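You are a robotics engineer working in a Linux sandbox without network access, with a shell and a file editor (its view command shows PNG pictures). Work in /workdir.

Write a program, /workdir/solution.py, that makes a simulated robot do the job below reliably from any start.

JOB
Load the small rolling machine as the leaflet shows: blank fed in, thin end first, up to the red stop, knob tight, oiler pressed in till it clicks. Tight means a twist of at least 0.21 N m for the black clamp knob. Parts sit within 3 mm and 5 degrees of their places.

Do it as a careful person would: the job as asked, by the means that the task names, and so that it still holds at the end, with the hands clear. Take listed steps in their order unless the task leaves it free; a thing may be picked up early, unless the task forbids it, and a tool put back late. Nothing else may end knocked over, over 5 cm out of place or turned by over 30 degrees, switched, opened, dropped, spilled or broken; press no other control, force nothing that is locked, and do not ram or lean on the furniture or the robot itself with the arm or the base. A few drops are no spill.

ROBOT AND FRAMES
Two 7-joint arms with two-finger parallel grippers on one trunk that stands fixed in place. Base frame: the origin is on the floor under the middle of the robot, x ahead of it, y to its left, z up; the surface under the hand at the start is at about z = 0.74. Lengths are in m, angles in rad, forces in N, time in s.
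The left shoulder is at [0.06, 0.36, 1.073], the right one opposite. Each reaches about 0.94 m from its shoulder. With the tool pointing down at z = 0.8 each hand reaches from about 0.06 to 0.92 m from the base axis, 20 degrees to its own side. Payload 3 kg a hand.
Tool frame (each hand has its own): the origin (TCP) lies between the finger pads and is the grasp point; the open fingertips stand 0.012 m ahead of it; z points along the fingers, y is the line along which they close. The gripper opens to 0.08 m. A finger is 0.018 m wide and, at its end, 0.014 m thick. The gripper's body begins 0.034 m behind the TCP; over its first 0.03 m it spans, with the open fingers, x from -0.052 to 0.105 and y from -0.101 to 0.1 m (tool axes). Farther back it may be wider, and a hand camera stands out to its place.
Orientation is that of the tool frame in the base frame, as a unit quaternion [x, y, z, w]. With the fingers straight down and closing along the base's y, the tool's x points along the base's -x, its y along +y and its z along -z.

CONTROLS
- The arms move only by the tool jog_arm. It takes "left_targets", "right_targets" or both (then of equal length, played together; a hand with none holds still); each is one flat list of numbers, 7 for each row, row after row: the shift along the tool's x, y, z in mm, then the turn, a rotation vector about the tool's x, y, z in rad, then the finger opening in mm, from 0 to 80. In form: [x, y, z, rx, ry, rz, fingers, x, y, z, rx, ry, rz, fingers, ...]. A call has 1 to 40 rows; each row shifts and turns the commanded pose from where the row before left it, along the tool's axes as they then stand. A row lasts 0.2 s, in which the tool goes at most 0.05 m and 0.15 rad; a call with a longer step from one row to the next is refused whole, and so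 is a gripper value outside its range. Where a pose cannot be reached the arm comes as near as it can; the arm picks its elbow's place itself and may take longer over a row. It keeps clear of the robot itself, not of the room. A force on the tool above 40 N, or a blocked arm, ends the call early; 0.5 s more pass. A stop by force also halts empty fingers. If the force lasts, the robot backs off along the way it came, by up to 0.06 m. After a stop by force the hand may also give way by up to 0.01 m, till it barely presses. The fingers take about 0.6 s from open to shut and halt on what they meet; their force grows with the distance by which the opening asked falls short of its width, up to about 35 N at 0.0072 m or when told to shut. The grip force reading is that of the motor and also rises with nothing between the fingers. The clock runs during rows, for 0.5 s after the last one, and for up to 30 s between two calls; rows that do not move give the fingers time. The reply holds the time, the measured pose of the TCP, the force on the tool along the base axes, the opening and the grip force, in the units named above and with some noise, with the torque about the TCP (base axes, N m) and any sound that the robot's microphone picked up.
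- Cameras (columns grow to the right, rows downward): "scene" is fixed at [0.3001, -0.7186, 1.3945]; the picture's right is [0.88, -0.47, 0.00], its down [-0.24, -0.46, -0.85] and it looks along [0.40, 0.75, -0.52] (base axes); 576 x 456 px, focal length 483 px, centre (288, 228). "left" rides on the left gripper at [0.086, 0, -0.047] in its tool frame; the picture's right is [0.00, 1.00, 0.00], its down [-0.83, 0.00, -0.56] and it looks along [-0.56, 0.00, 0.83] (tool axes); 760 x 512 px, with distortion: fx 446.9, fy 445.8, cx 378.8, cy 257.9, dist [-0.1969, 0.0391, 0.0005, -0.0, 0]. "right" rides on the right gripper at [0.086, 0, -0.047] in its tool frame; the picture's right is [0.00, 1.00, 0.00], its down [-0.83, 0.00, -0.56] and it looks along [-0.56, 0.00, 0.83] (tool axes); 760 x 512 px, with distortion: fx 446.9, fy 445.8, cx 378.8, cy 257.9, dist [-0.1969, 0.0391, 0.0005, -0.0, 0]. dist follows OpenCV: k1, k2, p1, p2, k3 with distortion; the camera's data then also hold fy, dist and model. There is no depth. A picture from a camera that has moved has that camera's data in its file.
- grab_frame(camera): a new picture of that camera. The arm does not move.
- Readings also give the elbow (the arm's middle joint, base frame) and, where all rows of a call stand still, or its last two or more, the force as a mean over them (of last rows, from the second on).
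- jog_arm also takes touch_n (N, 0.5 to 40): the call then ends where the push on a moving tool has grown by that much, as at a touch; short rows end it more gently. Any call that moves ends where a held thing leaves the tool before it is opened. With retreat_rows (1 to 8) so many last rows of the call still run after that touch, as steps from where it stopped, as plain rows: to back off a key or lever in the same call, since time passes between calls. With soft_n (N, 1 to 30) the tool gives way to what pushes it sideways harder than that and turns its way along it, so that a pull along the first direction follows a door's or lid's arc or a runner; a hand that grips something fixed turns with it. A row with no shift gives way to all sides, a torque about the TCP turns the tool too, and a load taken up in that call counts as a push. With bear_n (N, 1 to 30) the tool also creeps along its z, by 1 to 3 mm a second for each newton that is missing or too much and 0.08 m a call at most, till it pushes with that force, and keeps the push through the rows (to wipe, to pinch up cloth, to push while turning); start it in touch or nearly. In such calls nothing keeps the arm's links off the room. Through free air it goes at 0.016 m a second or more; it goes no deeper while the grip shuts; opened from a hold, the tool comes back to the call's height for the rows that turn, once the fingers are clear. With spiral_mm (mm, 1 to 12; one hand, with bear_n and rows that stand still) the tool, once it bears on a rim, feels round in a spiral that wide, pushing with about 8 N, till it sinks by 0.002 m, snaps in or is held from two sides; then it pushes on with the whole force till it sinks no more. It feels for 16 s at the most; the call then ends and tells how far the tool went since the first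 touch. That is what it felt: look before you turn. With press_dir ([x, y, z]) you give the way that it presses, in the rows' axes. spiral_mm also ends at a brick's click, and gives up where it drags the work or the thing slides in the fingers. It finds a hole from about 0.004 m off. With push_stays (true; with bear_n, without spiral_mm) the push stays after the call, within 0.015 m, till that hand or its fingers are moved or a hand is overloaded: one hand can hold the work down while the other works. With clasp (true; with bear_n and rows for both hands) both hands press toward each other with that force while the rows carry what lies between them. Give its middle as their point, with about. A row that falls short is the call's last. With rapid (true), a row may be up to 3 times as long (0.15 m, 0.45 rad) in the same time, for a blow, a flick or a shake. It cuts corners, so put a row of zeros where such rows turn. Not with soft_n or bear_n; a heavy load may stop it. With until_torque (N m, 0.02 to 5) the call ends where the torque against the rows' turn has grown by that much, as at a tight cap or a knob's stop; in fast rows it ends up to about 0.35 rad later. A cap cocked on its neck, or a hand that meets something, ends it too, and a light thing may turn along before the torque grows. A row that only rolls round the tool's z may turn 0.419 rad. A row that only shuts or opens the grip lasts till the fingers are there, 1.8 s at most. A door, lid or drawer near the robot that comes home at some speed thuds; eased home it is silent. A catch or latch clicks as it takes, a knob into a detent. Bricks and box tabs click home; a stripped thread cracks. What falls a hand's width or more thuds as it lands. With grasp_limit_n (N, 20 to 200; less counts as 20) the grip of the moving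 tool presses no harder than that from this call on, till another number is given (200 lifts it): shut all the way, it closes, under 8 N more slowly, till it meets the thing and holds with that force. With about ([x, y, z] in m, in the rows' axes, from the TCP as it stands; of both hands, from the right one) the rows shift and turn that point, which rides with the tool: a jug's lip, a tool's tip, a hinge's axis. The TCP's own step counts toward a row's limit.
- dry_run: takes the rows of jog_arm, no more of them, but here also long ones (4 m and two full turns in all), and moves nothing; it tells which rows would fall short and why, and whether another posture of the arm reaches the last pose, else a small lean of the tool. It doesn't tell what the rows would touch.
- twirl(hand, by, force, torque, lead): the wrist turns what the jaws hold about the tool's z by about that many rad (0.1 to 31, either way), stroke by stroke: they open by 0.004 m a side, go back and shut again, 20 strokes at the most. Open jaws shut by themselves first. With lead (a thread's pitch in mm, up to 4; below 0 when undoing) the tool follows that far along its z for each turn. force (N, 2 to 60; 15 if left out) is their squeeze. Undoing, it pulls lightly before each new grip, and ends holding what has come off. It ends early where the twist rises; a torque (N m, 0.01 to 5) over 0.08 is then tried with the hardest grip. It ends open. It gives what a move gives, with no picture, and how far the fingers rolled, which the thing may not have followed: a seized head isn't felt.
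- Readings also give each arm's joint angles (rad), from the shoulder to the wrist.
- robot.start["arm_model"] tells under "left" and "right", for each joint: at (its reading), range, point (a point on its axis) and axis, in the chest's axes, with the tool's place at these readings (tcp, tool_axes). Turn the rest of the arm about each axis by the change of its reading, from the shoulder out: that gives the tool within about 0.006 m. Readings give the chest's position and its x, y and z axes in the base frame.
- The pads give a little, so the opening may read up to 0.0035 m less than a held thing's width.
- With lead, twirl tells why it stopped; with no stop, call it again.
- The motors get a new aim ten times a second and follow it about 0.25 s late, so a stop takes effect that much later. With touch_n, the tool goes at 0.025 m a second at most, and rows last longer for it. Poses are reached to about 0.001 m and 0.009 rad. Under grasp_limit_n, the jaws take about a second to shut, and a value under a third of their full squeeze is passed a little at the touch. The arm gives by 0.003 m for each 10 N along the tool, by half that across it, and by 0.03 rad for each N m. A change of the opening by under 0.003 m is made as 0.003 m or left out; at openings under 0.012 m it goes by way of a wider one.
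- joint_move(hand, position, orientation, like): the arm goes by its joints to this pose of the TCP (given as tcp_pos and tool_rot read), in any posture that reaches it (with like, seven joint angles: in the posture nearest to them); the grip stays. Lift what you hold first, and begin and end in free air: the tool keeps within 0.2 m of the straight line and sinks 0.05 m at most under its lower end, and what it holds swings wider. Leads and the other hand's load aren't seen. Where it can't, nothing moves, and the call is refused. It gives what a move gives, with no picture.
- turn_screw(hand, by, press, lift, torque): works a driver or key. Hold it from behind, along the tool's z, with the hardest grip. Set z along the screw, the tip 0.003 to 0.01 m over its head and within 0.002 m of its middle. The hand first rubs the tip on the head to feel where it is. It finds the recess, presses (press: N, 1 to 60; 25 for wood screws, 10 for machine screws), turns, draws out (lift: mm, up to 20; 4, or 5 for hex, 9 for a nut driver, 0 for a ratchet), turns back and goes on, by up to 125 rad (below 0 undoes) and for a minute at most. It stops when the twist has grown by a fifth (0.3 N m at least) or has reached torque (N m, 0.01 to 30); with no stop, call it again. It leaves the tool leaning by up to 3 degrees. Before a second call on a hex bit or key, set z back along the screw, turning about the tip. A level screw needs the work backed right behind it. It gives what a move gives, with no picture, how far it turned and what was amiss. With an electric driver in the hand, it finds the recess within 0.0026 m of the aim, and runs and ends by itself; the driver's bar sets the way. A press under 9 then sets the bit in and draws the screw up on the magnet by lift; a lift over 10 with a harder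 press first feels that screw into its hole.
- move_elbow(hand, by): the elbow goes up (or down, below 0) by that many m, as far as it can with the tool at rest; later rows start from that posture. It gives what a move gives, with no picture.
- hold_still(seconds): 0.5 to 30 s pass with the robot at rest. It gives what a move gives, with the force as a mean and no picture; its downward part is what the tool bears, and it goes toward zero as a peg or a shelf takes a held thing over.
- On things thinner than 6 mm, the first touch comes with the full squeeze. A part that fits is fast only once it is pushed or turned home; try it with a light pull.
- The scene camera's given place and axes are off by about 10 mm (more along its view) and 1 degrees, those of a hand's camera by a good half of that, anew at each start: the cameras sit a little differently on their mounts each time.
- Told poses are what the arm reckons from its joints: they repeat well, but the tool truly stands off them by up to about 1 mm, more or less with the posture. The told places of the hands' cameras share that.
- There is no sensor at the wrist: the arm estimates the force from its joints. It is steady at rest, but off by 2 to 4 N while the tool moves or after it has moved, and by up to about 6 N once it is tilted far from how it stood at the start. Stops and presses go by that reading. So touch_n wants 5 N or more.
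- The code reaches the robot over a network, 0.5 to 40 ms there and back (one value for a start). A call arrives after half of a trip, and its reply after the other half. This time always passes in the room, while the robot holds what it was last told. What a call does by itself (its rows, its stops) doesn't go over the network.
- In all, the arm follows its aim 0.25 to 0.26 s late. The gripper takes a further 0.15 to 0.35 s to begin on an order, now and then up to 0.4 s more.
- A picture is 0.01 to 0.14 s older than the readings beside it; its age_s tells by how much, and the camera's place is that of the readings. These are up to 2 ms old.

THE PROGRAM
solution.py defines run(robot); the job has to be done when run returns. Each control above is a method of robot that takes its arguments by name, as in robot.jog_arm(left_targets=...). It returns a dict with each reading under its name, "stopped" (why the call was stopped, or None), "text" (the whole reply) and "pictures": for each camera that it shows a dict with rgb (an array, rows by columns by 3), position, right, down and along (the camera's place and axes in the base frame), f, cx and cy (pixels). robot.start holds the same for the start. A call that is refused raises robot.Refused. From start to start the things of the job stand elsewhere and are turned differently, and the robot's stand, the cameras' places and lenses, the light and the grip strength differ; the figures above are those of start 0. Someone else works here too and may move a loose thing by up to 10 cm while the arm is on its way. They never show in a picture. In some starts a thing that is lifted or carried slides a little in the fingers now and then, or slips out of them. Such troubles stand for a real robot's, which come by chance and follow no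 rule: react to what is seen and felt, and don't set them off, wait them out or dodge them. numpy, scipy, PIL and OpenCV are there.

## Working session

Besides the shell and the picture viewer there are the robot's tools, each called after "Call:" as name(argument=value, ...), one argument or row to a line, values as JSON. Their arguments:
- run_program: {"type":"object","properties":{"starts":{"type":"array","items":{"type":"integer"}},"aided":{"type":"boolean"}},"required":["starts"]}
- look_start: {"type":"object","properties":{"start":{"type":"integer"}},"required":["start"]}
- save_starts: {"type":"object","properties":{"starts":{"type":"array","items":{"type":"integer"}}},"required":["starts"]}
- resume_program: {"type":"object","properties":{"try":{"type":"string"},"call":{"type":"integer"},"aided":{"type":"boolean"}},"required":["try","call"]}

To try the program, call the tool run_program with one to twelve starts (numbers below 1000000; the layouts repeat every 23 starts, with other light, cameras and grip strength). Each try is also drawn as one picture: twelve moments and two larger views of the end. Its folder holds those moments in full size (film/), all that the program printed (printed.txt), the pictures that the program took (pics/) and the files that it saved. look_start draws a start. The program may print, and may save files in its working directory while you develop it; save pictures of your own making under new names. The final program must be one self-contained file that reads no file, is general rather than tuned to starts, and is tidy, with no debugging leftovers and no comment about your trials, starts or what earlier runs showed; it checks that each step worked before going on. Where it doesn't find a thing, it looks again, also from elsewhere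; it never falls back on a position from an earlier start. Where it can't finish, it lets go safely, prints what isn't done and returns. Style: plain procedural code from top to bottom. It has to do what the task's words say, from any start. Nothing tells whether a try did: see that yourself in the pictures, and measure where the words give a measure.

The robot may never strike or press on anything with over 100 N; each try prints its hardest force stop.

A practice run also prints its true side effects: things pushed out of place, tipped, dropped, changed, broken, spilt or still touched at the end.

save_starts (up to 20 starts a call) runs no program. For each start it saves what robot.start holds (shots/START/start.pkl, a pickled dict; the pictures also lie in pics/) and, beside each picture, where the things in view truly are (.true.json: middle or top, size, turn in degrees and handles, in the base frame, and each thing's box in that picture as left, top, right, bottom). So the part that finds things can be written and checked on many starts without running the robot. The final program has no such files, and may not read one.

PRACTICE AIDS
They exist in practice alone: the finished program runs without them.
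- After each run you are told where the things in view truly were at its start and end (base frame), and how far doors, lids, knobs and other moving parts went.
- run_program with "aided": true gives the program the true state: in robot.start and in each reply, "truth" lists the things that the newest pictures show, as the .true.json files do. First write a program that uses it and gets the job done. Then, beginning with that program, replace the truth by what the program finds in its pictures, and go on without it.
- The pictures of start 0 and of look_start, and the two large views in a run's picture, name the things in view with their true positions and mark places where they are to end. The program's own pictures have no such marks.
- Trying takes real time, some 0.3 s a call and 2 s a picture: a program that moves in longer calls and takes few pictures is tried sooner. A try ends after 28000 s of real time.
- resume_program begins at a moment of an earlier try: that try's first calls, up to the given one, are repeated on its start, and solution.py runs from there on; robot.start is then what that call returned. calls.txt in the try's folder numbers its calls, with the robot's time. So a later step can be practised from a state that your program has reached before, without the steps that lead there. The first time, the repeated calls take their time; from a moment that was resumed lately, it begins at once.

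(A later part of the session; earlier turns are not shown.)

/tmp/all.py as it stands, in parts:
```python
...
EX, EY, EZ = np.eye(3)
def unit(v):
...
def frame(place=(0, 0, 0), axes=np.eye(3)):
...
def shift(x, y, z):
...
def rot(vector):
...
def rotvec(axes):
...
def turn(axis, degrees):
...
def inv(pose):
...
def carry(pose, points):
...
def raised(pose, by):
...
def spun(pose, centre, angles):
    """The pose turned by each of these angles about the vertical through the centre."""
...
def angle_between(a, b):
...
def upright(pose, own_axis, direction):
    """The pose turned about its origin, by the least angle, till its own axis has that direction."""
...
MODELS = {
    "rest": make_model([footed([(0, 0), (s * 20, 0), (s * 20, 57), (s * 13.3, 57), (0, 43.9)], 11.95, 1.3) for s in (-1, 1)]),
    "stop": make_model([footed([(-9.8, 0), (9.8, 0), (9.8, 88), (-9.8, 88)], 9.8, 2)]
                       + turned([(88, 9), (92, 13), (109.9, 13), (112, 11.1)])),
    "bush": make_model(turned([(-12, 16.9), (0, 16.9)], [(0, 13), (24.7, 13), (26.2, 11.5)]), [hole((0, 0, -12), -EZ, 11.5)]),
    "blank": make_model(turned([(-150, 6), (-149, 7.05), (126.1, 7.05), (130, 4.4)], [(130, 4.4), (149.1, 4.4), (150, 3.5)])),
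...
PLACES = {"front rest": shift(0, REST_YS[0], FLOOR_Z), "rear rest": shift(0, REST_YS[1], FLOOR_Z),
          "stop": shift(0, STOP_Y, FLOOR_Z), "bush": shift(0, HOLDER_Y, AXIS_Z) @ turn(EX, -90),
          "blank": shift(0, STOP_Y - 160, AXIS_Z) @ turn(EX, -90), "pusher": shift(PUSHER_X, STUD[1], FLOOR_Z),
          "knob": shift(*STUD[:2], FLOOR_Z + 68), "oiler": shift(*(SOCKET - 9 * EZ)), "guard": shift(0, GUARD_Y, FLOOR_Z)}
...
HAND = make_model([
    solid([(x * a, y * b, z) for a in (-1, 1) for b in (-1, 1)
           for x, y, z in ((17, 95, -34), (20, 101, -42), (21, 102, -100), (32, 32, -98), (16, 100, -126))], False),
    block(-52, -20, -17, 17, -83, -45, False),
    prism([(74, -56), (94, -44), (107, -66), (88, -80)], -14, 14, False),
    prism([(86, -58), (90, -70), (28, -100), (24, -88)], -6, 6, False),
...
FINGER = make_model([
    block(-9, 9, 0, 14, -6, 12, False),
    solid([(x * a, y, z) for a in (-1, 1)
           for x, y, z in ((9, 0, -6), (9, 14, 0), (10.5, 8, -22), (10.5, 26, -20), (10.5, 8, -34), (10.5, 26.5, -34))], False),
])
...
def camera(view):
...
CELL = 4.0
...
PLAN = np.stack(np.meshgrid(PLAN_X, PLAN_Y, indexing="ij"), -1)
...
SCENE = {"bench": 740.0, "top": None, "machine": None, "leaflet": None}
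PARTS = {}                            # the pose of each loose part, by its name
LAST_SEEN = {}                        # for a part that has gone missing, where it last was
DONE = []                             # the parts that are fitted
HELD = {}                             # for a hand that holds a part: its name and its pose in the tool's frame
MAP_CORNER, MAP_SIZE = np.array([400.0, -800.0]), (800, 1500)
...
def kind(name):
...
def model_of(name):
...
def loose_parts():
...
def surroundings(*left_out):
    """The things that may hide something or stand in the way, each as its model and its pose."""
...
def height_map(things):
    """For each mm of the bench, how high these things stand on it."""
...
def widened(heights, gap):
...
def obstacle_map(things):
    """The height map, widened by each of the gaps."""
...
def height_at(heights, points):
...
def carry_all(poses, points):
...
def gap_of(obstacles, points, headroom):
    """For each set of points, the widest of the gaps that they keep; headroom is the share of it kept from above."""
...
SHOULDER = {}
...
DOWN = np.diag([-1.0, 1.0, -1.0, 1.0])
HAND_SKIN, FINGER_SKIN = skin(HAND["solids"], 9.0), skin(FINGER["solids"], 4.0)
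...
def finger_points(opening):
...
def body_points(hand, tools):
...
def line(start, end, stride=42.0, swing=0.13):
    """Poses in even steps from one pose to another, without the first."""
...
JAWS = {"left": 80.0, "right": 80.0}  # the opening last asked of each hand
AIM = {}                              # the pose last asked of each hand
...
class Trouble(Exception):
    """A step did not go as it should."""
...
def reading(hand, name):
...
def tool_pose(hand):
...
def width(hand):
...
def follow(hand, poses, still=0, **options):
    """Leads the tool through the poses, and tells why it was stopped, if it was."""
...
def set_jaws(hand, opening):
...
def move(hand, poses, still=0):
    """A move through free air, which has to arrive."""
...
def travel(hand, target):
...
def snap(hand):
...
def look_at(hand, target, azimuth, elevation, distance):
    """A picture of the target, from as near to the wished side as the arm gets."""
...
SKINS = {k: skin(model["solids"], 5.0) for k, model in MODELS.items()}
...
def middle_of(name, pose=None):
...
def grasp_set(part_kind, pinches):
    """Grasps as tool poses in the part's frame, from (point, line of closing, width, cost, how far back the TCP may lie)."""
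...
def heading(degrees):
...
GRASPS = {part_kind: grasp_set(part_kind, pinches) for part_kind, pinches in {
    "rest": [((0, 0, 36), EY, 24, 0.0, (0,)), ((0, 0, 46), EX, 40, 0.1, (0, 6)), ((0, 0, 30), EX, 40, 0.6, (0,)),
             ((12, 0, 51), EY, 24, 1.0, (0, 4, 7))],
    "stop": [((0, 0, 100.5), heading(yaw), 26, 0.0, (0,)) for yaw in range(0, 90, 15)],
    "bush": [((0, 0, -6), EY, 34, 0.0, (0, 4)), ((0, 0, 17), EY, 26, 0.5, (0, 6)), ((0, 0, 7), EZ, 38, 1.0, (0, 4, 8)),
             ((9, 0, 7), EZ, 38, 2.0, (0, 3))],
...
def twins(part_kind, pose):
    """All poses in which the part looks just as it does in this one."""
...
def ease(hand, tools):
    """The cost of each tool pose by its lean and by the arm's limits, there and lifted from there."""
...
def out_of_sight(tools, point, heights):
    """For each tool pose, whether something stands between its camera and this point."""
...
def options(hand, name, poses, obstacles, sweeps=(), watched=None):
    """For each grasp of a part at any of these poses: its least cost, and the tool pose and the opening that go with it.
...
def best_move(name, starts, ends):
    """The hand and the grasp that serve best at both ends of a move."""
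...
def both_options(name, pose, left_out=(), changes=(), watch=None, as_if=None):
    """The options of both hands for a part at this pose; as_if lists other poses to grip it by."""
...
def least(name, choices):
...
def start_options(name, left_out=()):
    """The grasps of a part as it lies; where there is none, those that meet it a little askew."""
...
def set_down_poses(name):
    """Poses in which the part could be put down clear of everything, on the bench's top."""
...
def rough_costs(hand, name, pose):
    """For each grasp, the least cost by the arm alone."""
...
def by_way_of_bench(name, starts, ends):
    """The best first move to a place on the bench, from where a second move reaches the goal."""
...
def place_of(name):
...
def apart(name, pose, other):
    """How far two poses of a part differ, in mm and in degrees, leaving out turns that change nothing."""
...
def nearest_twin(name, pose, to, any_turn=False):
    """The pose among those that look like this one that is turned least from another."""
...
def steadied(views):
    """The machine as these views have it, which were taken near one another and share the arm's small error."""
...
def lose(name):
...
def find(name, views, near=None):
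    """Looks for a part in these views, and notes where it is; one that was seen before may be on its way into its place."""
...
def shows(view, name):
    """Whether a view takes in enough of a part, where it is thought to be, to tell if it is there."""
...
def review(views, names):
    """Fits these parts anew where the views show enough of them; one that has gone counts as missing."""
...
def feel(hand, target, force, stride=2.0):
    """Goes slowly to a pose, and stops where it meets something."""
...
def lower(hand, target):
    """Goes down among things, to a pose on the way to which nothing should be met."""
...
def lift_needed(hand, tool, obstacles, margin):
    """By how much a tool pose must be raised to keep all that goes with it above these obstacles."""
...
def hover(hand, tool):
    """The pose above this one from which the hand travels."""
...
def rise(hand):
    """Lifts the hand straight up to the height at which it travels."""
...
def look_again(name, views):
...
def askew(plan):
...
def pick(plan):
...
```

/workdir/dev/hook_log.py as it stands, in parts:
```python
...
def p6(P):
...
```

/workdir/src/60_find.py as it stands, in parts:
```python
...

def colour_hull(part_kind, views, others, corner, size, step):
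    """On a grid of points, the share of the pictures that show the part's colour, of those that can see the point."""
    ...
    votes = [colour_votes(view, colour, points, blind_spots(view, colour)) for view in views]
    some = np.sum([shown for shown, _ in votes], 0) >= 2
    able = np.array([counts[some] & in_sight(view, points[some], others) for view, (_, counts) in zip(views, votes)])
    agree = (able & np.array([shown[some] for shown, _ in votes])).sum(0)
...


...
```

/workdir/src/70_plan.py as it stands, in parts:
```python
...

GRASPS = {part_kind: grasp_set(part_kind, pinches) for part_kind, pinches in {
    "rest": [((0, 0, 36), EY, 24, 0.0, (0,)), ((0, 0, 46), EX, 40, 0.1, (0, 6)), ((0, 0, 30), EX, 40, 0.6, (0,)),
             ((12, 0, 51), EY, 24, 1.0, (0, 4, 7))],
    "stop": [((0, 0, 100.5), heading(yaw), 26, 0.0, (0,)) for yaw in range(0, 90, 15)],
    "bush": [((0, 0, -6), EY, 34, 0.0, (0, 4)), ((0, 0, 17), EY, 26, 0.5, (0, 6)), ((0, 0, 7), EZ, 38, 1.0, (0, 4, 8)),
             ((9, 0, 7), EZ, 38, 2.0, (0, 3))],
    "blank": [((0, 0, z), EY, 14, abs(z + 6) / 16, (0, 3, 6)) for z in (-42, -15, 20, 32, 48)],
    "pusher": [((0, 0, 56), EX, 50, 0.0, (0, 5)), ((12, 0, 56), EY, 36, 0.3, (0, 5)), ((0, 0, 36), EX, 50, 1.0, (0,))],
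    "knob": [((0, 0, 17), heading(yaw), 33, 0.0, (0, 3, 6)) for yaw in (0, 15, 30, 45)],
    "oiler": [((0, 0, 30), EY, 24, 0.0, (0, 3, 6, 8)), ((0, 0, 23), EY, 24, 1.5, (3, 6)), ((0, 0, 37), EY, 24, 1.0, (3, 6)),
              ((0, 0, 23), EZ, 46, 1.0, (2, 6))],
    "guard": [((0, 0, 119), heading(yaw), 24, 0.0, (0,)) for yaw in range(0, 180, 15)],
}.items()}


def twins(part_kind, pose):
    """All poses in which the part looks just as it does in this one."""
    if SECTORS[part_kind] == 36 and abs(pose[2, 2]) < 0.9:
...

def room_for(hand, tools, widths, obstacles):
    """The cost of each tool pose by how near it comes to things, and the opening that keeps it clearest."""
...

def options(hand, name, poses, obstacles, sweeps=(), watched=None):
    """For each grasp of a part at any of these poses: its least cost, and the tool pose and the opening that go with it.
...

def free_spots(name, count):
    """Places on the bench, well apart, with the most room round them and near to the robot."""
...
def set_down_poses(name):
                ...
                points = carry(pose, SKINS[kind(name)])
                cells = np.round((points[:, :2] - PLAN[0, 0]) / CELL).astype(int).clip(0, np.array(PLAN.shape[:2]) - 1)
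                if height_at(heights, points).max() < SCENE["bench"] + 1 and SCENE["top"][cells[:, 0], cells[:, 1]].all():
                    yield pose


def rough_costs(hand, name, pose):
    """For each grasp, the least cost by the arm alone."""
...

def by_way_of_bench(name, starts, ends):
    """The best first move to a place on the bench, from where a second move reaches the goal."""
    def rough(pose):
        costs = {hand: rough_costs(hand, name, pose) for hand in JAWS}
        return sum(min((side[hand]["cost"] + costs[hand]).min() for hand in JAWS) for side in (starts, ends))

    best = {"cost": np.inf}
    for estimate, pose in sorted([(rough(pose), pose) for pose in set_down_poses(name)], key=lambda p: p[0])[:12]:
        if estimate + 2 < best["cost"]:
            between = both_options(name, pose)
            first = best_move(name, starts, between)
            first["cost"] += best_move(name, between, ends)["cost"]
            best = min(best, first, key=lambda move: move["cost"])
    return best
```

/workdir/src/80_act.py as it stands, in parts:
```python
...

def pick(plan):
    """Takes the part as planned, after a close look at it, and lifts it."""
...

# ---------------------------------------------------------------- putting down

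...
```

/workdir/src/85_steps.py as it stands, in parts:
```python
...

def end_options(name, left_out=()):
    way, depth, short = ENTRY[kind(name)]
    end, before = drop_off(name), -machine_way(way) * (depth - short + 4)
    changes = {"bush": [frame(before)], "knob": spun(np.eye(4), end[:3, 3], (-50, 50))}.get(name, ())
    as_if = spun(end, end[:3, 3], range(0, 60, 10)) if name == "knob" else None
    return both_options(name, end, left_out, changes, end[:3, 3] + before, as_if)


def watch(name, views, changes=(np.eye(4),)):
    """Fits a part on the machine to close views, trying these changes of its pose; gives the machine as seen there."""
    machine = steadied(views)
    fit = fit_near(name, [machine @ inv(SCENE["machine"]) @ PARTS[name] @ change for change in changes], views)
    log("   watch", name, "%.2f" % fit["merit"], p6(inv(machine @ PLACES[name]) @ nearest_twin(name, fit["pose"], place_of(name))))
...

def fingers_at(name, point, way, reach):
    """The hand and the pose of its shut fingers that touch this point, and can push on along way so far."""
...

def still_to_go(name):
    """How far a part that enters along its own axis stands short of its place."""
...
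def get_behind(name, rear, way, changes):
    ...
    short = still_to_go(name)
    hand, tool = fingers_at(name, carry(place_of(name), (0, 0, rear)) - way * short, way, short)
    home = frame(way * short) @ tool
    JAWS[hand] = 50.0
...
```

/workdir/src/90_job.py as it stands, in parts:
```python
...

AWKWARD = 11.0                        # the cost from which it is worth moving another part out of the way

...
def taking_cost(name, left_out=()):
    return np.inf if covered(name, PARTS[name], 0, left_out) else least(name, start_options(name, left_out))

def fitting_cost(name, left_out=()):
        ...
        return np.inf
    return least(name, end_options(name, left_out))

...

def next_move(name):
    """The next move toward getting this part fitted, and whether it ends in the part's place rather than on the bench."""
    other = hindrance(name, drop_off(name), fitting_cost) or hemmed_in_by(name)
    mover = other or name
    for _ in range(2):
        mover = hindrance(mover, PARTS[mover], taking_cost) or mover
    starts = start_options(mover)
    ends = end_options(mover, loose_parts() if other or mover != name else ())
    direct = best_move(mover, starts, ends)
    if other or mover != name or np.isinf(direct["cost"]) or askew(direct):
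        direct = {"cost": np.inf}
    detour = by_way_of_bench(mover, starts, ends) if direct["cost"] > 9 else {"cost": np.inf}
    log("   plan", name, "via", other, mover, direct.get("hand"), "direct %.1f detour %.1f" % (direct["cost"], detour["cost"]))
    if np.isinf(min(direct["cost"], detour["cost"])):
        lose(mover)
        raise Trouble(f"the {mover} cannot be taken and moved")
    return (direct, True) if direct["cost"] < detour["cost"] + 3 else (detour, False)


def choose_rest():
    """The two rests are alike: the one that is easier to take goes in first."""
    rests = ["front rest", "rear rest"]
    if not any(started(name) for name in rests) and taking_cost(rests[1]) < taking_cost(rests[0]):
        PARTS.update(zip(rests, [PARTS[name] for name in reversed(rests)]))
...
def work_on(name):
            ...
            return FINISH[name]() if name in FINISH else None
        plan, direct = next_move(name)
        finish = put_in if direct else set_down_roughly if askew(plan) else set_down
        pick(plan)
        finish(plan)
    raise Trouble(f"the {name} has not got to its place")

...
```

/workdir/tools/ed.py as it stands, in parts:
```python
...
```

View /tmp/o.png

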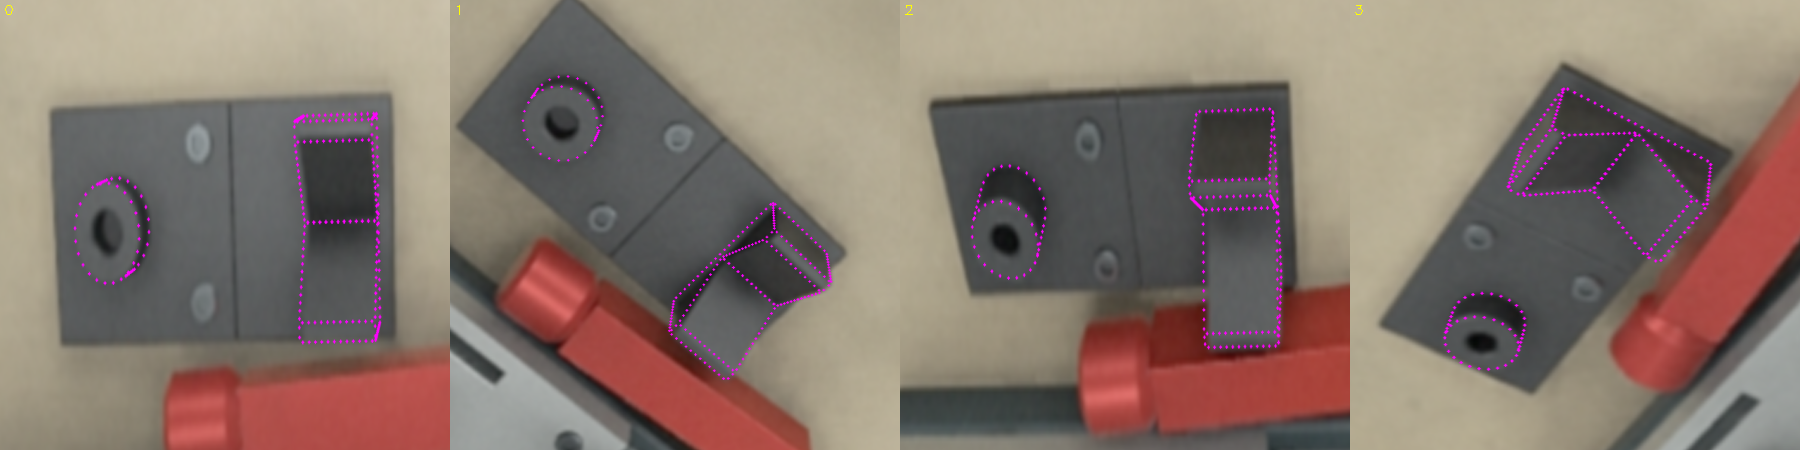

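```bash
cd /workdir && python - <<'E'
exec(open('tools/ed.py').read())
sub(F,'''    some = np.sum([shown for shown, _ in votes], 0) >= 2
''','''    highest = height_at(widened(height_map(others), 20), points) + 2 * MODELS[part_kind]["radius"]
    some = (np.sum([shown for shown, _ in votes], 0) >= 2) & over_bench(points) & (points[..., 2] < highest)
''')
sub(F,'''def colour_hull(''','''def over_bench(points):
    cells = np.round((points[..., :2] - PLAN[0, 0]) / CELL).astype(int).clip(0, np.array(PLAN.shape[:2]) - 1)
    return SCENE["top"][cells[..., 0], cells[..., 1]]


def colour_hull(''')
s=open(P).read()
i=s.index('GRASPS = ');j=s.index('def twins')
s=s[:i]+'''GRASPS = {part_kind: grasp_set(part_kind, pinches) for part_kind, pinches in {
    "rest": [((0, 0, 36), EY, 24, 0.0, (0,)), ((0, 0, 46), EX, 40, 0.1, (0, 6)), ((0, 0, 30), EX, 40, 0.6, (0,)),
             ((12, 0, 51), EY, 24, 1.0, (0, 4, 7)), ((0, 0, 12), EX, 40, 1.0, (3,)), ((0, 0, 12), EY, 24, 1.0, (0,))],
    "stop": [((0, 0, 100.5), heading(yaw), 26, 0.0, (0, 7)) for yaw in range(0, 90, 15)]
            + [((0, 0, z), EX, 19.6, 1.0, (4,)) for z in (14, 44, 72)],
    "bush": [((0, 0, -6), EY, 34, 0.0, (0, 4, 10)), ((0, 0, 17), EY, 26, 0.5, (0, 6)), ((0, 0, 7), EZ, 38, 1.0, (0, 4, 8))],
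    "blank": [((0, 0, z), EY, 14, abs(z + 6) / 16, (0, 3, 6, 8)) for z in (-42, -15, 20, 32, 48)],
    "pusher": [((0, 0, 56), EX, 50, 0.0, (0, 5)), ((12, 0, 56), EY, 36, 0.3, (0, 5)), ((0, 0, 36), EX, 50, 1.0, (0,)),
               ((0, 0, 12), EX, 50, 1.0, (0,)), ((12, 0, 30), EY, 36, 1.0, (0,)), ((0, 0, 12), EY, 36, 1.0, (0,))],
    "knob": [((0, 0, 17), heading(yaw), 33, 0.0, (0, 3, 6)) for yaw in (0, 15, 30, 45)] + [((0, 0, 12), EZ, 24, 1.5, (3, 7))],
    "oiler": [((0, 0, 30), EY, 24, 0.0, (0, 3, 6, 8)), ((0, 0, 23), EY, 24, 1.5, (3, 6)), ((0, 0, 37), EY, 24, 1.0, (3, 6)),
              ((0, 0, 23), EZ, 46, 1.0, (2, 6))],
    "guard": [((0, 0, 119), heading(yaw), 24, 0.0, (0,)) for yaw in range(0, 180, 15)],
}.items()}


'''+s[j:]
s=s.replace('''                cells = np.round((points[:, :2] - PLAN[0, 0]) / CELL).astype(int).clip(0, np.array(PLAN.shape[:2]) - 1)
                if height_at(heights, points).max() < SCENE["bench"] + 1 and SCENE["top"][cells[:, 0], cells[:, 1]].all():
''','''                if height_at(heights, points).max() < SCENE["bench"] + 1 and over_bench(points).all():
''')
i=s.index('def by_way_of_bench')
s=s[:i]+'''def by_way_of_bench(name, starts, ends):
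    """The best first move to a place on the bench, from where a second move reaches the goal or at least comes nearer."""
    def otherwise(pose):
        return 30 + angle_between(pose[:3, 2], place_of(name)[:3, 2]) / 6

    def rough(pose):
        costs = {hand: rough_costs(hand, name, pose) for hand in JAWS}
        first, second = (min((side[hand]["cost"] + costs[hand]).min() for hand in JAWS) for side in (starts, ends))
        return first + min(second, otherwise(pose))

    best = {"cost": np.inf}
    for rank, (estimate, pose) in enumerate(sorted([(rough(pose), pose) for pose in set_down_poses(name)], key=lambda p: p[0])):
        if estimate + 2 >= best["cost"] or rank >= (12 if best["cost"] < 30 else 40):
            break
        between = both_options(name, pose)
        first = best_move(name, starts, between)
        first["cost"] += min(best_move(name, between, ends)["cost"], otherwise(pose))
        best = min(best, first, key=lambda move: move["cost"])
    return best
'''
open(P,'w').write(s)

s=open(S).read()
i=s.index('def fingers_at');j=s.index('def still_to_go')
s=s[:i]+s[j:]
s=s.replace('''    hand, tool = fingers_at(name, carry(place_of(name), (0, 0, rear)) - way * short, way, short)
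''','''    cost, hand, tool = fingers_at(name, carry(place_of(name), [(0, 0, rear)]) - way * short, way, short)
    if np.isinf(cost):
        raise Trouble(f"the fingers cannot get at the {name}")
''')
open(S,'w').write(s)

open(A,'a').write('''

# ---------------------------------------------------------------- pushing with the shut fingers

def fingers_at(name, points, way, reach):
    """The best hand and pose for touching one of these points and pushing on along way so far, with their cost."""
    azimuth = np.degrees(np.arctan2(way[1], way[0]))
    stances = np.array([turn(EY, -lean) @ turn(EX, side) @ turn(EZ, azimuth + yaw) @ DOWN @ shift(0, 0, -7)
                        for lean in range(0, 46, 5) for side in (0, -20, 20) for yaw in (0, 90, 180, 270)])
    tips = FINGER_SKIN[FINGER_SKIN[:, 2] >= 0]
    stances[:, :3, 3] -= np.outer((carry_all(stances, np.vstack([tips, tips * (1, -1, 1)])) @ way).max(1), way)
    tools = np.vstack([frame(point) @ stances for point in points])
    beside = obstacle_map(surroundings(name))
    checks = [(frame(-way * 8) @ tools, obstacle_map(surroundings()))]
    checks += [(frame(way * s) @ tools, beside) for s in np.linspace(0, reach, 8)]
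    costs = {}
    for hand in JAWS:
        gaps = np.min([np.minimum(gap_of(near, body_points(hand, there), 0.7), gap_of(near, carry_all(there, finger_points(0)), 0))
                       for there, near in checks], 0)
        costs[hand] = np.max([ease(hand, there) for there, _ in checks], 0) + np.where(gaps > 0, 10 / gaps.clip(min=1), np.inf)
        costs[hand] += (tools[:, 2, 3] - tools[:, 2, 3].min()) / 10
    hand = min(costs, key=lambda h: costs[h].min())
    return costs[hand].min(), hand, tools[costs[hand].argmin()]


def pushes(name):
    """Straight pushes that bring a part into more room, the best first: the gain, the way and the length of each."""
    heights, points = height_map(surroundings(name)), carry(PARTS[name], SKINS[kind(name)])
    ground = cv2.erode(heights, np.ones((7, 7)))
    sunk = (height_at(ground, points) - points[:, 2]).clip(0) + 2
    grid = np.dstack(np.meshgrid(*[corner + np.arange(size) for corner, size in zip(MAP_CORNER, MAP_SIZE)], indexing="ij"))
    room = ndimage.distance_transform_edt(over_bench(grid) & (heights < points[:, 2].min() - SCENE["bench"] + 8)).clip(max=50)
    lengths, found = np.arange(0, 161, 5), []
    for way in map(heading, range(0, 360, 10)):
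        moved = points + lengths[:, None, None] * way
        free = ((height_at(ground, moved) - moved[..., 2] < sunk) & (over_bench(moved) >= over_bench(points))).all(1).cumprod()
        away = np.min([np.linalg.norm(moved.mean(1)[:, :2] - SHOULDER[hand][:2], axis=1) for hand in JAWS], 0)
        worth = height_at(room, moved).mean(1) - 0.2 * (away - 740).clip(0) - 0.04 * lengths
        found += [(worth[k] - worth[0], way, lengths[k]) for k in (3, 6, 10, 15, 20, 26, 32) if free[k]]
    return sorted(found, key=lambda push: -push[0])


def plan_nudge(name):
    """The best push for which the fingers can get behind the part: the hand, its pose at the touch, and the shift."""
    points, middle = carry(PARTS[name], SKINS[kind(name)]), middle_of(name)
    best = -np.inf, None
    for gain, way, length in pushes(name)[:60]:
        if gain - 2 < best[0]:
            break
        strip = points[np.abs((points - middle) @ np.cross(EZ, way)) < 14]
        rear = strip[(strip - middle) @ way < ((strip - middle) @ way).min() + 8]
        low, high = rear[:, 2].min(), rear[:, 2].max()
        touch = (middle + way * ((rear - middle) @ way).min()) * (1, 1, 0)
        cost, hand, tool = fingers_at(name, [touch + EZ * z for z in np.linspace(min(low + 7, high), min(low + 30, high), 3)], way, length)
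        log("   push", "%.1f" % gain, way, length, "%.1f" % cost)
        best = max(best, (gain - cost, (hand, tool, way * length)), key=lambda push: push[0])
    if best[1] is None:
        lose(name)
        raise Trouble(f"the {name} can neither be taken nor pushed")
    return best[1]


def nudge(name):
    """Pushes a part that cannot be taken into more room, to be looked for there."""
    hand, tool, push = plan_nudge(name)
    behind = frame(-8 * unit(push)) @ tool
    JAWS[hand] = 0.0
    travel(hand, hover(hand, behind))
    lose(name)
    lower(hand, behind)
    feel(hand, frame(push) @ tool, 12, 4)
    LAST_SEEN[name] += tool_pose(hand)[:3, 3] - tool[:3, 3]
    move(hand, line(AIM[hand], frame(-6 * unit(push)) @ tool_pose(hand), 3))
    rise(hand)
''')
s=open(J).read()
i=s.index('def next_move');j=s.index('def choose_rest')
s=s[:i]+'''def next_move(name):
    """The next move toward getting this part fitted: the part to move, the plan for it, and how that ends."""
    other = hindrance(name, drop_off(name), fitting_cost) or hemmed_in_by(name)
    mover = other or name
    for _ in range(2):
        mover = hindrance(mover, PARTS[mover], taking_cost) or mover
    starts, aside = start_options(mover), other or mover != name
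    if np.isinf(least(mover, starts)) or FUMBLES.get(mover, 0) >= 3:
        return mover, None, nudge
    ends = end_options(mover, loose_parts() if aside else ())
    direct = best_move(mover, starts, ends)
    if aside or np.isinf(direct["cost"]) or askew(direct):
        direct = {"cost": np.inf}
    detour = by_way_of_bench(mover, starts, ends) if direct["cost"] > 9 else {"cost": np.inf}
    log("   plan", name, "via", other, mover, direct.get("hand"), "direct %.1f detour %.1f" % (direct["cost"], detour["cost"]))
    if np.isinf(min(direct["cost"], detour["cost"])):
        return mover, None, nudge
    if direct["cost"] < detour["cost"] + 3:
        return mover, direct, put_in
    return mover, detour, set_down_roughly if askew(detour) else set_down


'''+s[j:]
s=s.replace('''        plan, direct = next_move(name)
        finish = put_in if direct else set_down_roughly if askew(plan) else set_down
        pick(plan)
        finish(plan)
''','''        mover, plan, finish = next_move(name)
        if plan is None:
            FUMBLES[mover] = 0
            nudge(mover)
        else:
            FUMBLES[mover] = FUMBLES.get(mover, 0) + 1
            pick(plan)
            FUMBLES[mover] = 0
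            finish(plan)
''').replace('''AWKWARD = 11.0 ''','''FUMBLES = {}                          # for each part, how often in a row it could not be picked up
AWKWARD = 11.0 ''')
open(J,'w').write(s)
E
cat >> tools/lib.py <<'E'
def getviews(run,c0,c1):
    import re
    d=glob.glob(f'/workdir/runs/{run}*')[0];ns=[]
    for l in open(d+'/log.txt'):
        m=re.match(r'\s*[\d.]+ #(\d+)\s+\[view (\d+)',l)
        if m and c0<=int(m[1])<=c1: ns.append(int(m[2]))
    views=[load_view(d+f'/v{n:03d}.pkl',True) for n in ns]
    DONE[:]=pickle.load(open(d+f'/v{ns[-1]:03d}.pkl','rb'))['DONE']
    for view in views: view["off"] = inv(camera(view)) @ SCENE["machine"] @ inv(steadied([view])) @ camera(view)
    return views
def rehearse(n,k=5,quiet=False):
    out=''
    for _ in range(k):
        t=time.time()
        try:
            m,p,fin=next_move(n)
            if p is None:
                h,T,push=plan_nudge(m);PARTS[m]=frame(push)@PARTS[m];out+=' nudge(%s,%s,lean %.0f)'%(m,push.round(),lean(T))
            else:
                T=p['start']@inv(p['in_hand']);PARTS[m]=p['end']
                out+=' %s(%s %s %.1f lean %.0f>%.0f tilt %.0f)'%(fin.__name__,m,p['hand'][0],p['cost'],lean(T),lean(p['end']@inv(p['in_hand'])),angle_between(p['end'][:3,2],EZ))
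            out+=' %.0fs'%(time.time()-t)
            if fin is put_in: break
        except Trouble as e: out+=' !!%s'%e;break
    return out
E
cat > /tmp/t.py <<'E'
exec(open('/workdir/tools/lib.py').read())
def log(*a): print(*a)
for run,c0,c1 in (('027_start14',107,114),('027_start17',85,92)):
    views=getviews(run,c0,c1);PARTS.pop('stop',None);LAST_SEEN['stop']=carry(SCENE['machine'],(-50,80,0))
    find('stop',views,LAST_SEEN['stop']);print(rehearse('stop'))
E
python /tmp/t.py
```

```text
   find stop 0.71 241 [821.17 123.89 775.55  -3.39 -51.72  -5.91]
   push 3.4 [-0.5   0.87  0.  ] 15 inf
   push 3.0 [-0.34  0.94  0.  ] 15 inf
   push 2.2 [-0.17  0.98  0.  ] 15 inf
   push 1.6 [0. 1. 0.] 15 inf
 !!the stop can neither be taken nor pushed
   find stop 0.72 459 [666.99 217.89 749.92  87.98   2.65   2.76]
   push 26.7 [-0.17  0.98  0.  ] 160 inf
   push 24.0 [-0.17  0.98  0.  ] 130 inf
   push 19.6 [0. 1. 0.] 160 8.8
   push 19.0 [-0.17  0.98  0.  ] 100 inf
   plan stop via None stop None direct inf detour 48.5
   plan stop via None stop None direct inf detour 48.5
   plan stop via None stop None direct inf detour 48.5
   plan stop via None stop None direct inf detour 48.5
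 nudge(stop,[  0. 160.   0.],lean 45) 24s set_down(stop l 48.5 lean 2>2 tilt 88) 19s set_down(stop l 48.5 lean 2>2 tilt 88) 20s set_down(stop l 48.5 lean 2>2 tilt 88) 19s set_down(stop l 48.5 lean 2>2 tilt 88) 19s
```

```bash
cd /workdir && python - <<'E'
exec(open('tools/ed.py').read())
s=open(P).read()
i=s.index('def options(');j=s.index('def free_spots')
s=s[:i]+'''def options(name, poses, obstacles, sweeps=(), watched=None):
    """For each hand and grasp of a part at any of these poses: the least cost, with its tool pose and opening.

    Sweeps are further poses of the hand, each as a change in the base frame, one in the tool's, and the obstacles there;
    watched is a point that the camera should see, with the heights of what may hide it."""
    grasps = GRASPS[kind(name)]
    tools = np.vstack([twins(kind(name), pose) for pose in poses])[:, None] @ grasps["poses"]
    choices = {}
    for hand in JAWS:
        cost = np.where(above_bench(tools), ease(hand, tools.reshape(-1, 4, 4)).reshape(tools.shape[:2]), np.inf)
        if watched is not None:
            cost += 2 * out_of_sight(tools.reshape(-1, 4, 4), *watched).reshape(cost.shape)
        cost[cost > np.sort(cost, 0)[:max(10, len(tools) // 3)][-1]] = np.inf
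        opening = np.zeros(cost.shape)
        twin, grasp = np.nonzero(np.isfinite(cost))
        for first in range(0, len(twin), 100):
            some = twin[first:first + 100], grasp[first:first + 100]
            tight, opening[some] = room_for(hand, tools[some], grasps["widths"][some[1]], obstacles)
            for change, own_change, beside in sweeps:
                there = change @ tools[some] @ own_change
                tight = np.maximum(tight, room_for(hand, there, grasps["widths"][some[1]], beside)[0] + 0.3 * ease(hand, there))
            cost[some] += tight
        best = cost.argmin(0), np.arange(cost.shape[1])
        choices[hand] = {"cost": cost[best] + grasps["costs"] / 2, "tool": tools[best], "opening": opening[best], "back": 0}
    return choices


def options_at(name, pose):
    return options(name, [pose], obstacle_map(surroundings(name) + [(model_of(name), pose)]))


def least(choices):
    return min(choice["cost"].min() for choice in choices.values())


def start_options(name, left_out=()):
    """The grasps of a part from above; failing those, the ones reached along the fingers, or else a little askew."""
    pose, middle, same = PARTS[name], middle_of(name), np.eye(4)
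    with_part = obstacle_map(surroundings(*left_out) + [(model_of(name), pose)] * (name in left_out))
    choices = options(name, [pose], with_part)
    if np.isfinite(least(choices)):
        return choices
    without = obstacle_map(surroundings(name, *left_out))
    choices = options(name, [pose], without, [(same, shift(0, 0, -15), without), (same, shift(0, 0, -32), with_part)])
    if np.isfinite(least(choices)) or name in ("blank", "guard"):
        return {hand: {**choice, "cost": choice["cost"] + 3, "back": 32} for hand, choice in choices.items()}
    if abs(pose[2, 2]) < 0.35:
        pose = upright(frame(middle, pose[:3, :3]), EZ, unit(pose[:3, 2] * (1, 1, 0))) @ frame(-model_of(name)["middle"])
    choices = options(name, spun(pose, middle, (-18, -9, 0, 9, 18)), with_part)
    return {hand: {**choice, "cost": choice["cost"] + 4} for hand, choice in choices.items()}


def best_move(name, starts, ends):
    """The hand and the grasp that serve best at both ends of a move."""
    costs = {hand: starts[hand]["cost"] + ends[hand]["cost"] for hand in JAWS}
    hand = min(costs, key=lambda h: costs[h].min())
    k = costs[hand].argmin()
    in_hand = inv(GRASPS[kind(name)]["poses"][k])
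    return {"name": name, "hand": hand, "cost": costs[hand][k], "in_hand": in_hand, "width": GRASPS[kind(name)]["widths"][k],
            "start": starts[hand]["tool"][k] @ in_hand, "opening": starts[hand]["opening"][k], "back": starts[hand]["back"],
            "end": ends[hand]["tool"][k] @ in_hand, "release": ends[hand]["opening"][k]}


'''+s[j:]
s=s.replace('''def room_for(''','''def above_bench(tools):
    lowest = (tools[..., 2, :3] @ HAND["corners"].T).min(-1) - 3
    return np.minimum(lowest, (tools[..., 2, :3] @ FINGER["corners"].T).min(-1)) + tools[..., 2, 3] > SCENE["bench"]


def room_for(''')
i=s.index('def rough_costs')
s=s[:i]+'''def rough_costs(name, pose):
    """For each hand and grasp, the least cost of a part at this pose on an empty bench."""
    poses = twins(kind(name), pose)
    tools = poses[::3 if len(poses) > 6 else 1, None] @ GRASPS[kind(name)]["poses"]
    costs = np.full((2, *tools.shape[:2]), np.inf)
    able = above_bench(tools) & (tools[..., 2, 2] < 0)
    costs[:, able] = [ease(hand, tools[able]) for hand in JAWS]
    return costs.min(1) + GRASPS[kind(name)]["costs"] / 2


def by_way_of_bench(name, starts, ends):
    """The best first move to a place on the bench, from where one more move, or else several, reach the goal."""
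    poses, best = list(set_down_poses(name)), {"cost": np.inf}
    if not poses:
        return best
    rough = np.array([rough_costs(name, pose) for pose in poses])
    first, last = ((rough + [side[hand]["cost"] for hand in JAWS]).min((1, 2)) for side in (starts, ends))
    several = np.full(len(poses), np.inf)
    for _ in range(3):
        several = 15 + (rough + (rough + np.minimum(last, several)[:, None, None]).min(0)).min((1, 2))
    several = np.minimum(several, 99)
    estimates = first + np.minimum(last, several)
    for rank, k in enumerate(np.argsort(estimates)):
        if estimates[k] + 2 >= best["cost"] or rank >= (12 if best["cost"] < 30 else 40):
            break
        between = options_at(name, poses[k])
        move_there = best_move(name, starts, between)
        move_there["cost"] += min(best_move(name, between, ends)["cost"], several[k] + 2)
        best = min(best, move_there, key=lambda plan: plan["cost"])
    return best
'''
open(P,'w').write(s)
s=open(S).read()
i=s.index('def end_options');j=s.index('def watch')
s=s[:i]+'''def end_options(name, left_out=()):
    """The grasps with which the part can be brought into its place, and the knob turned there."""
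    way, depth, short = ENTRY[kind(name)]
    end, before = drop_off(name), -machine_way(way) * (depth - short + 4)
    others = surroundings(name, *left_out)
    changes = {"bush": [frame(before)], "knob": spun(np.eye(4), end[:3, 3], (-50, 50))}.get(name, ())
    poses = spun(end, end[:3, 3], range(0, 60, 10) if name == "knob" else (0,))
    return options(name, poses, obstacle_map(others + [(model_of(name), end)]),
                   [(change, np.eye(4), obstacle_map(others)) for change in changes], (end[:3, 3] + before, height_map(others)))


'''+s[j:]
open(S,'w').write(s)
sub(J,'least(name, start_options(name, left_out))','least(start_options(name, left_out))')
sub(J,'least(name, end_options(name, left_out))','least(end_options(name, left_out))')
sub(J,'least(mover, starts)','least(starts)')
sub(P,'obstacle_map(surroundings(*left_out) + [(model_of(name), pose)] * (name in left_out))','obstacle_map(surroundings(name, *left_out) + [(model_of(name), pose)])')
s=open(A).read()
i=s.index('def pick(');j=s.index('# ---------------------------------------------------------------- putting down')
s=s[:i]+'''def approach(plan):
    """Brings the open hand close over the part, with a look at it and its neighbours; gives the tool pose that grips it."""
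    name, hand = plan["name"], plan["hand"]
    expected, tool = PARTS[name], plan["start"] @ inv(plan["in_hand"])
    before = tool @ shift(0, 0, -plan["back"])
    JAWS[hand] = max(plan["opening"], 64)
    travel(hand, hover(hand, before))
    views = [snap(hand)]
    if not shows(views[0], name):
        views = look_at(hand, middle_of(name), 0, 70, 280) or views
        travel(hand, hover(hand, before))
    look_again(name, views)
    review(views, [n for n in loose_parts() if n != name and np.linalg.norm(middle_of(n) - tool[:3, 3]) < 220])
    if len(PARTS) < len(PLACES):
        raise Trouble("a part has been moved")
    low = max(lift_needed(hand, before, obstacle_map(surroundings())[..., -2], 12), 40 - plan["back"])
    if low < tool_pose(hand)[2, 3] - before[2, 3] - 20:
        move(hand, line(AIM[hand], raised(before, low), 14), still=1)
        views.append(snap(hand))
        if shows(views[-1], name):
            look_again(name, views)
    if max(apart(name, PARTS[name], expected)) > 5:
        raise Trouble(f"the {name} lies otherwise than it seemed")
    return nearest_twin(name, PARTS[name], expected) @ inv(expected) @ tool


def pick(plan):
    """Takes the part as planned, and lifts it."""
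    name, hand = plan["name"], plan["hand"]
    wider = 9.0 if askew(plan) else 3.5
    tool = approach(plan)
    before = tool @ shift(0, 0, -plan["back"])
    set_jaws(hand, plan["opening"])
    move(hand, line(AIM[hand], raised(before, lift_needed(hand, before, obstacle_map(surroundings())[..., 3], 4)), 14))
    lose(name)
    stopped = follow(hand, line(AIM[hand], before, 4.5) + line(before, tool, 4.5), touch_n=9)
    slide = inv(tool_pose(hand)) @ tool
    log("   down", stopped, p6(inv(slide)), reading(hand, "force"))
    if stopped and np.linalg.norm(slide[:3, 3]) > 3.5:
        follow(hand, line(AIM[hand], AIM[hand] @ shift(0, 0, -plan["back"]), 5))
        raise Trouble(f"the fingers met something on their way to the {name}")
    set_jaws(hand, 0)
    log("   grip", width(hand), plan["width"], reading(hand, "grip_force"), reading(hand, "force"))
    if not -4.5 < width(hand) - plan["width"] < wider:
        set_jaws(hand, plan["opening"])
        follow(hand, line(AIM[hand], before, 5))
        raise Trouble(f"the fingers did not close on the {name} as they should")
    HELD[hand] = name, frame(slide[:3, 3] * (1, 0, 1), rot(rotvec(slide) * EY)) @ plan["in_hand"]    # the pads line it up
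    if plan["back"] and feel(hand, before, 15, 4):
        raise Trouble(f"the {name} is caught")
    rise(hand)


'''+s[j:]
open(A,'w').write(s)
E
python /tmp/t.py
```

```text
   find stop 0.71 241 [821.17 123.89 775.55  -3.39 -51.72  -5.91]
   plan stop via None stop left direct 18.5 detour 20.2
 put_in(stop l 18.5 lean 59>20 tilt 0) 31s
   find stop 0.72 459 [666.99 217.89 749.92  87.98   2.65   2.76]
   push 26.7 [-0.17  0.98  0.  ] 160 inf
   push 24.0 [-0.17  0.98  0.  ] 130 inf
   push 19.6 [0. 1. 0.] 160 8.8
   push 19.0 [-0.17  0.98  0.  ] 100 inf
   plan stop via None stop None direct inf detour 27.8
   plan stop via None stop None direct inf detour 10.6
   plan stop via None stop left direct 4.3 detour inf
 nudge(stop,[  0. 160.   0.],lean 45) 17s set_down(stop l 27.8 lean 2>2 tilt 88) 5s set_down(stop l 10.6 lean 38>50 tilt 0) 8s put_in(stop l 4.3 lean 10>10 tilt 0) 3s
```

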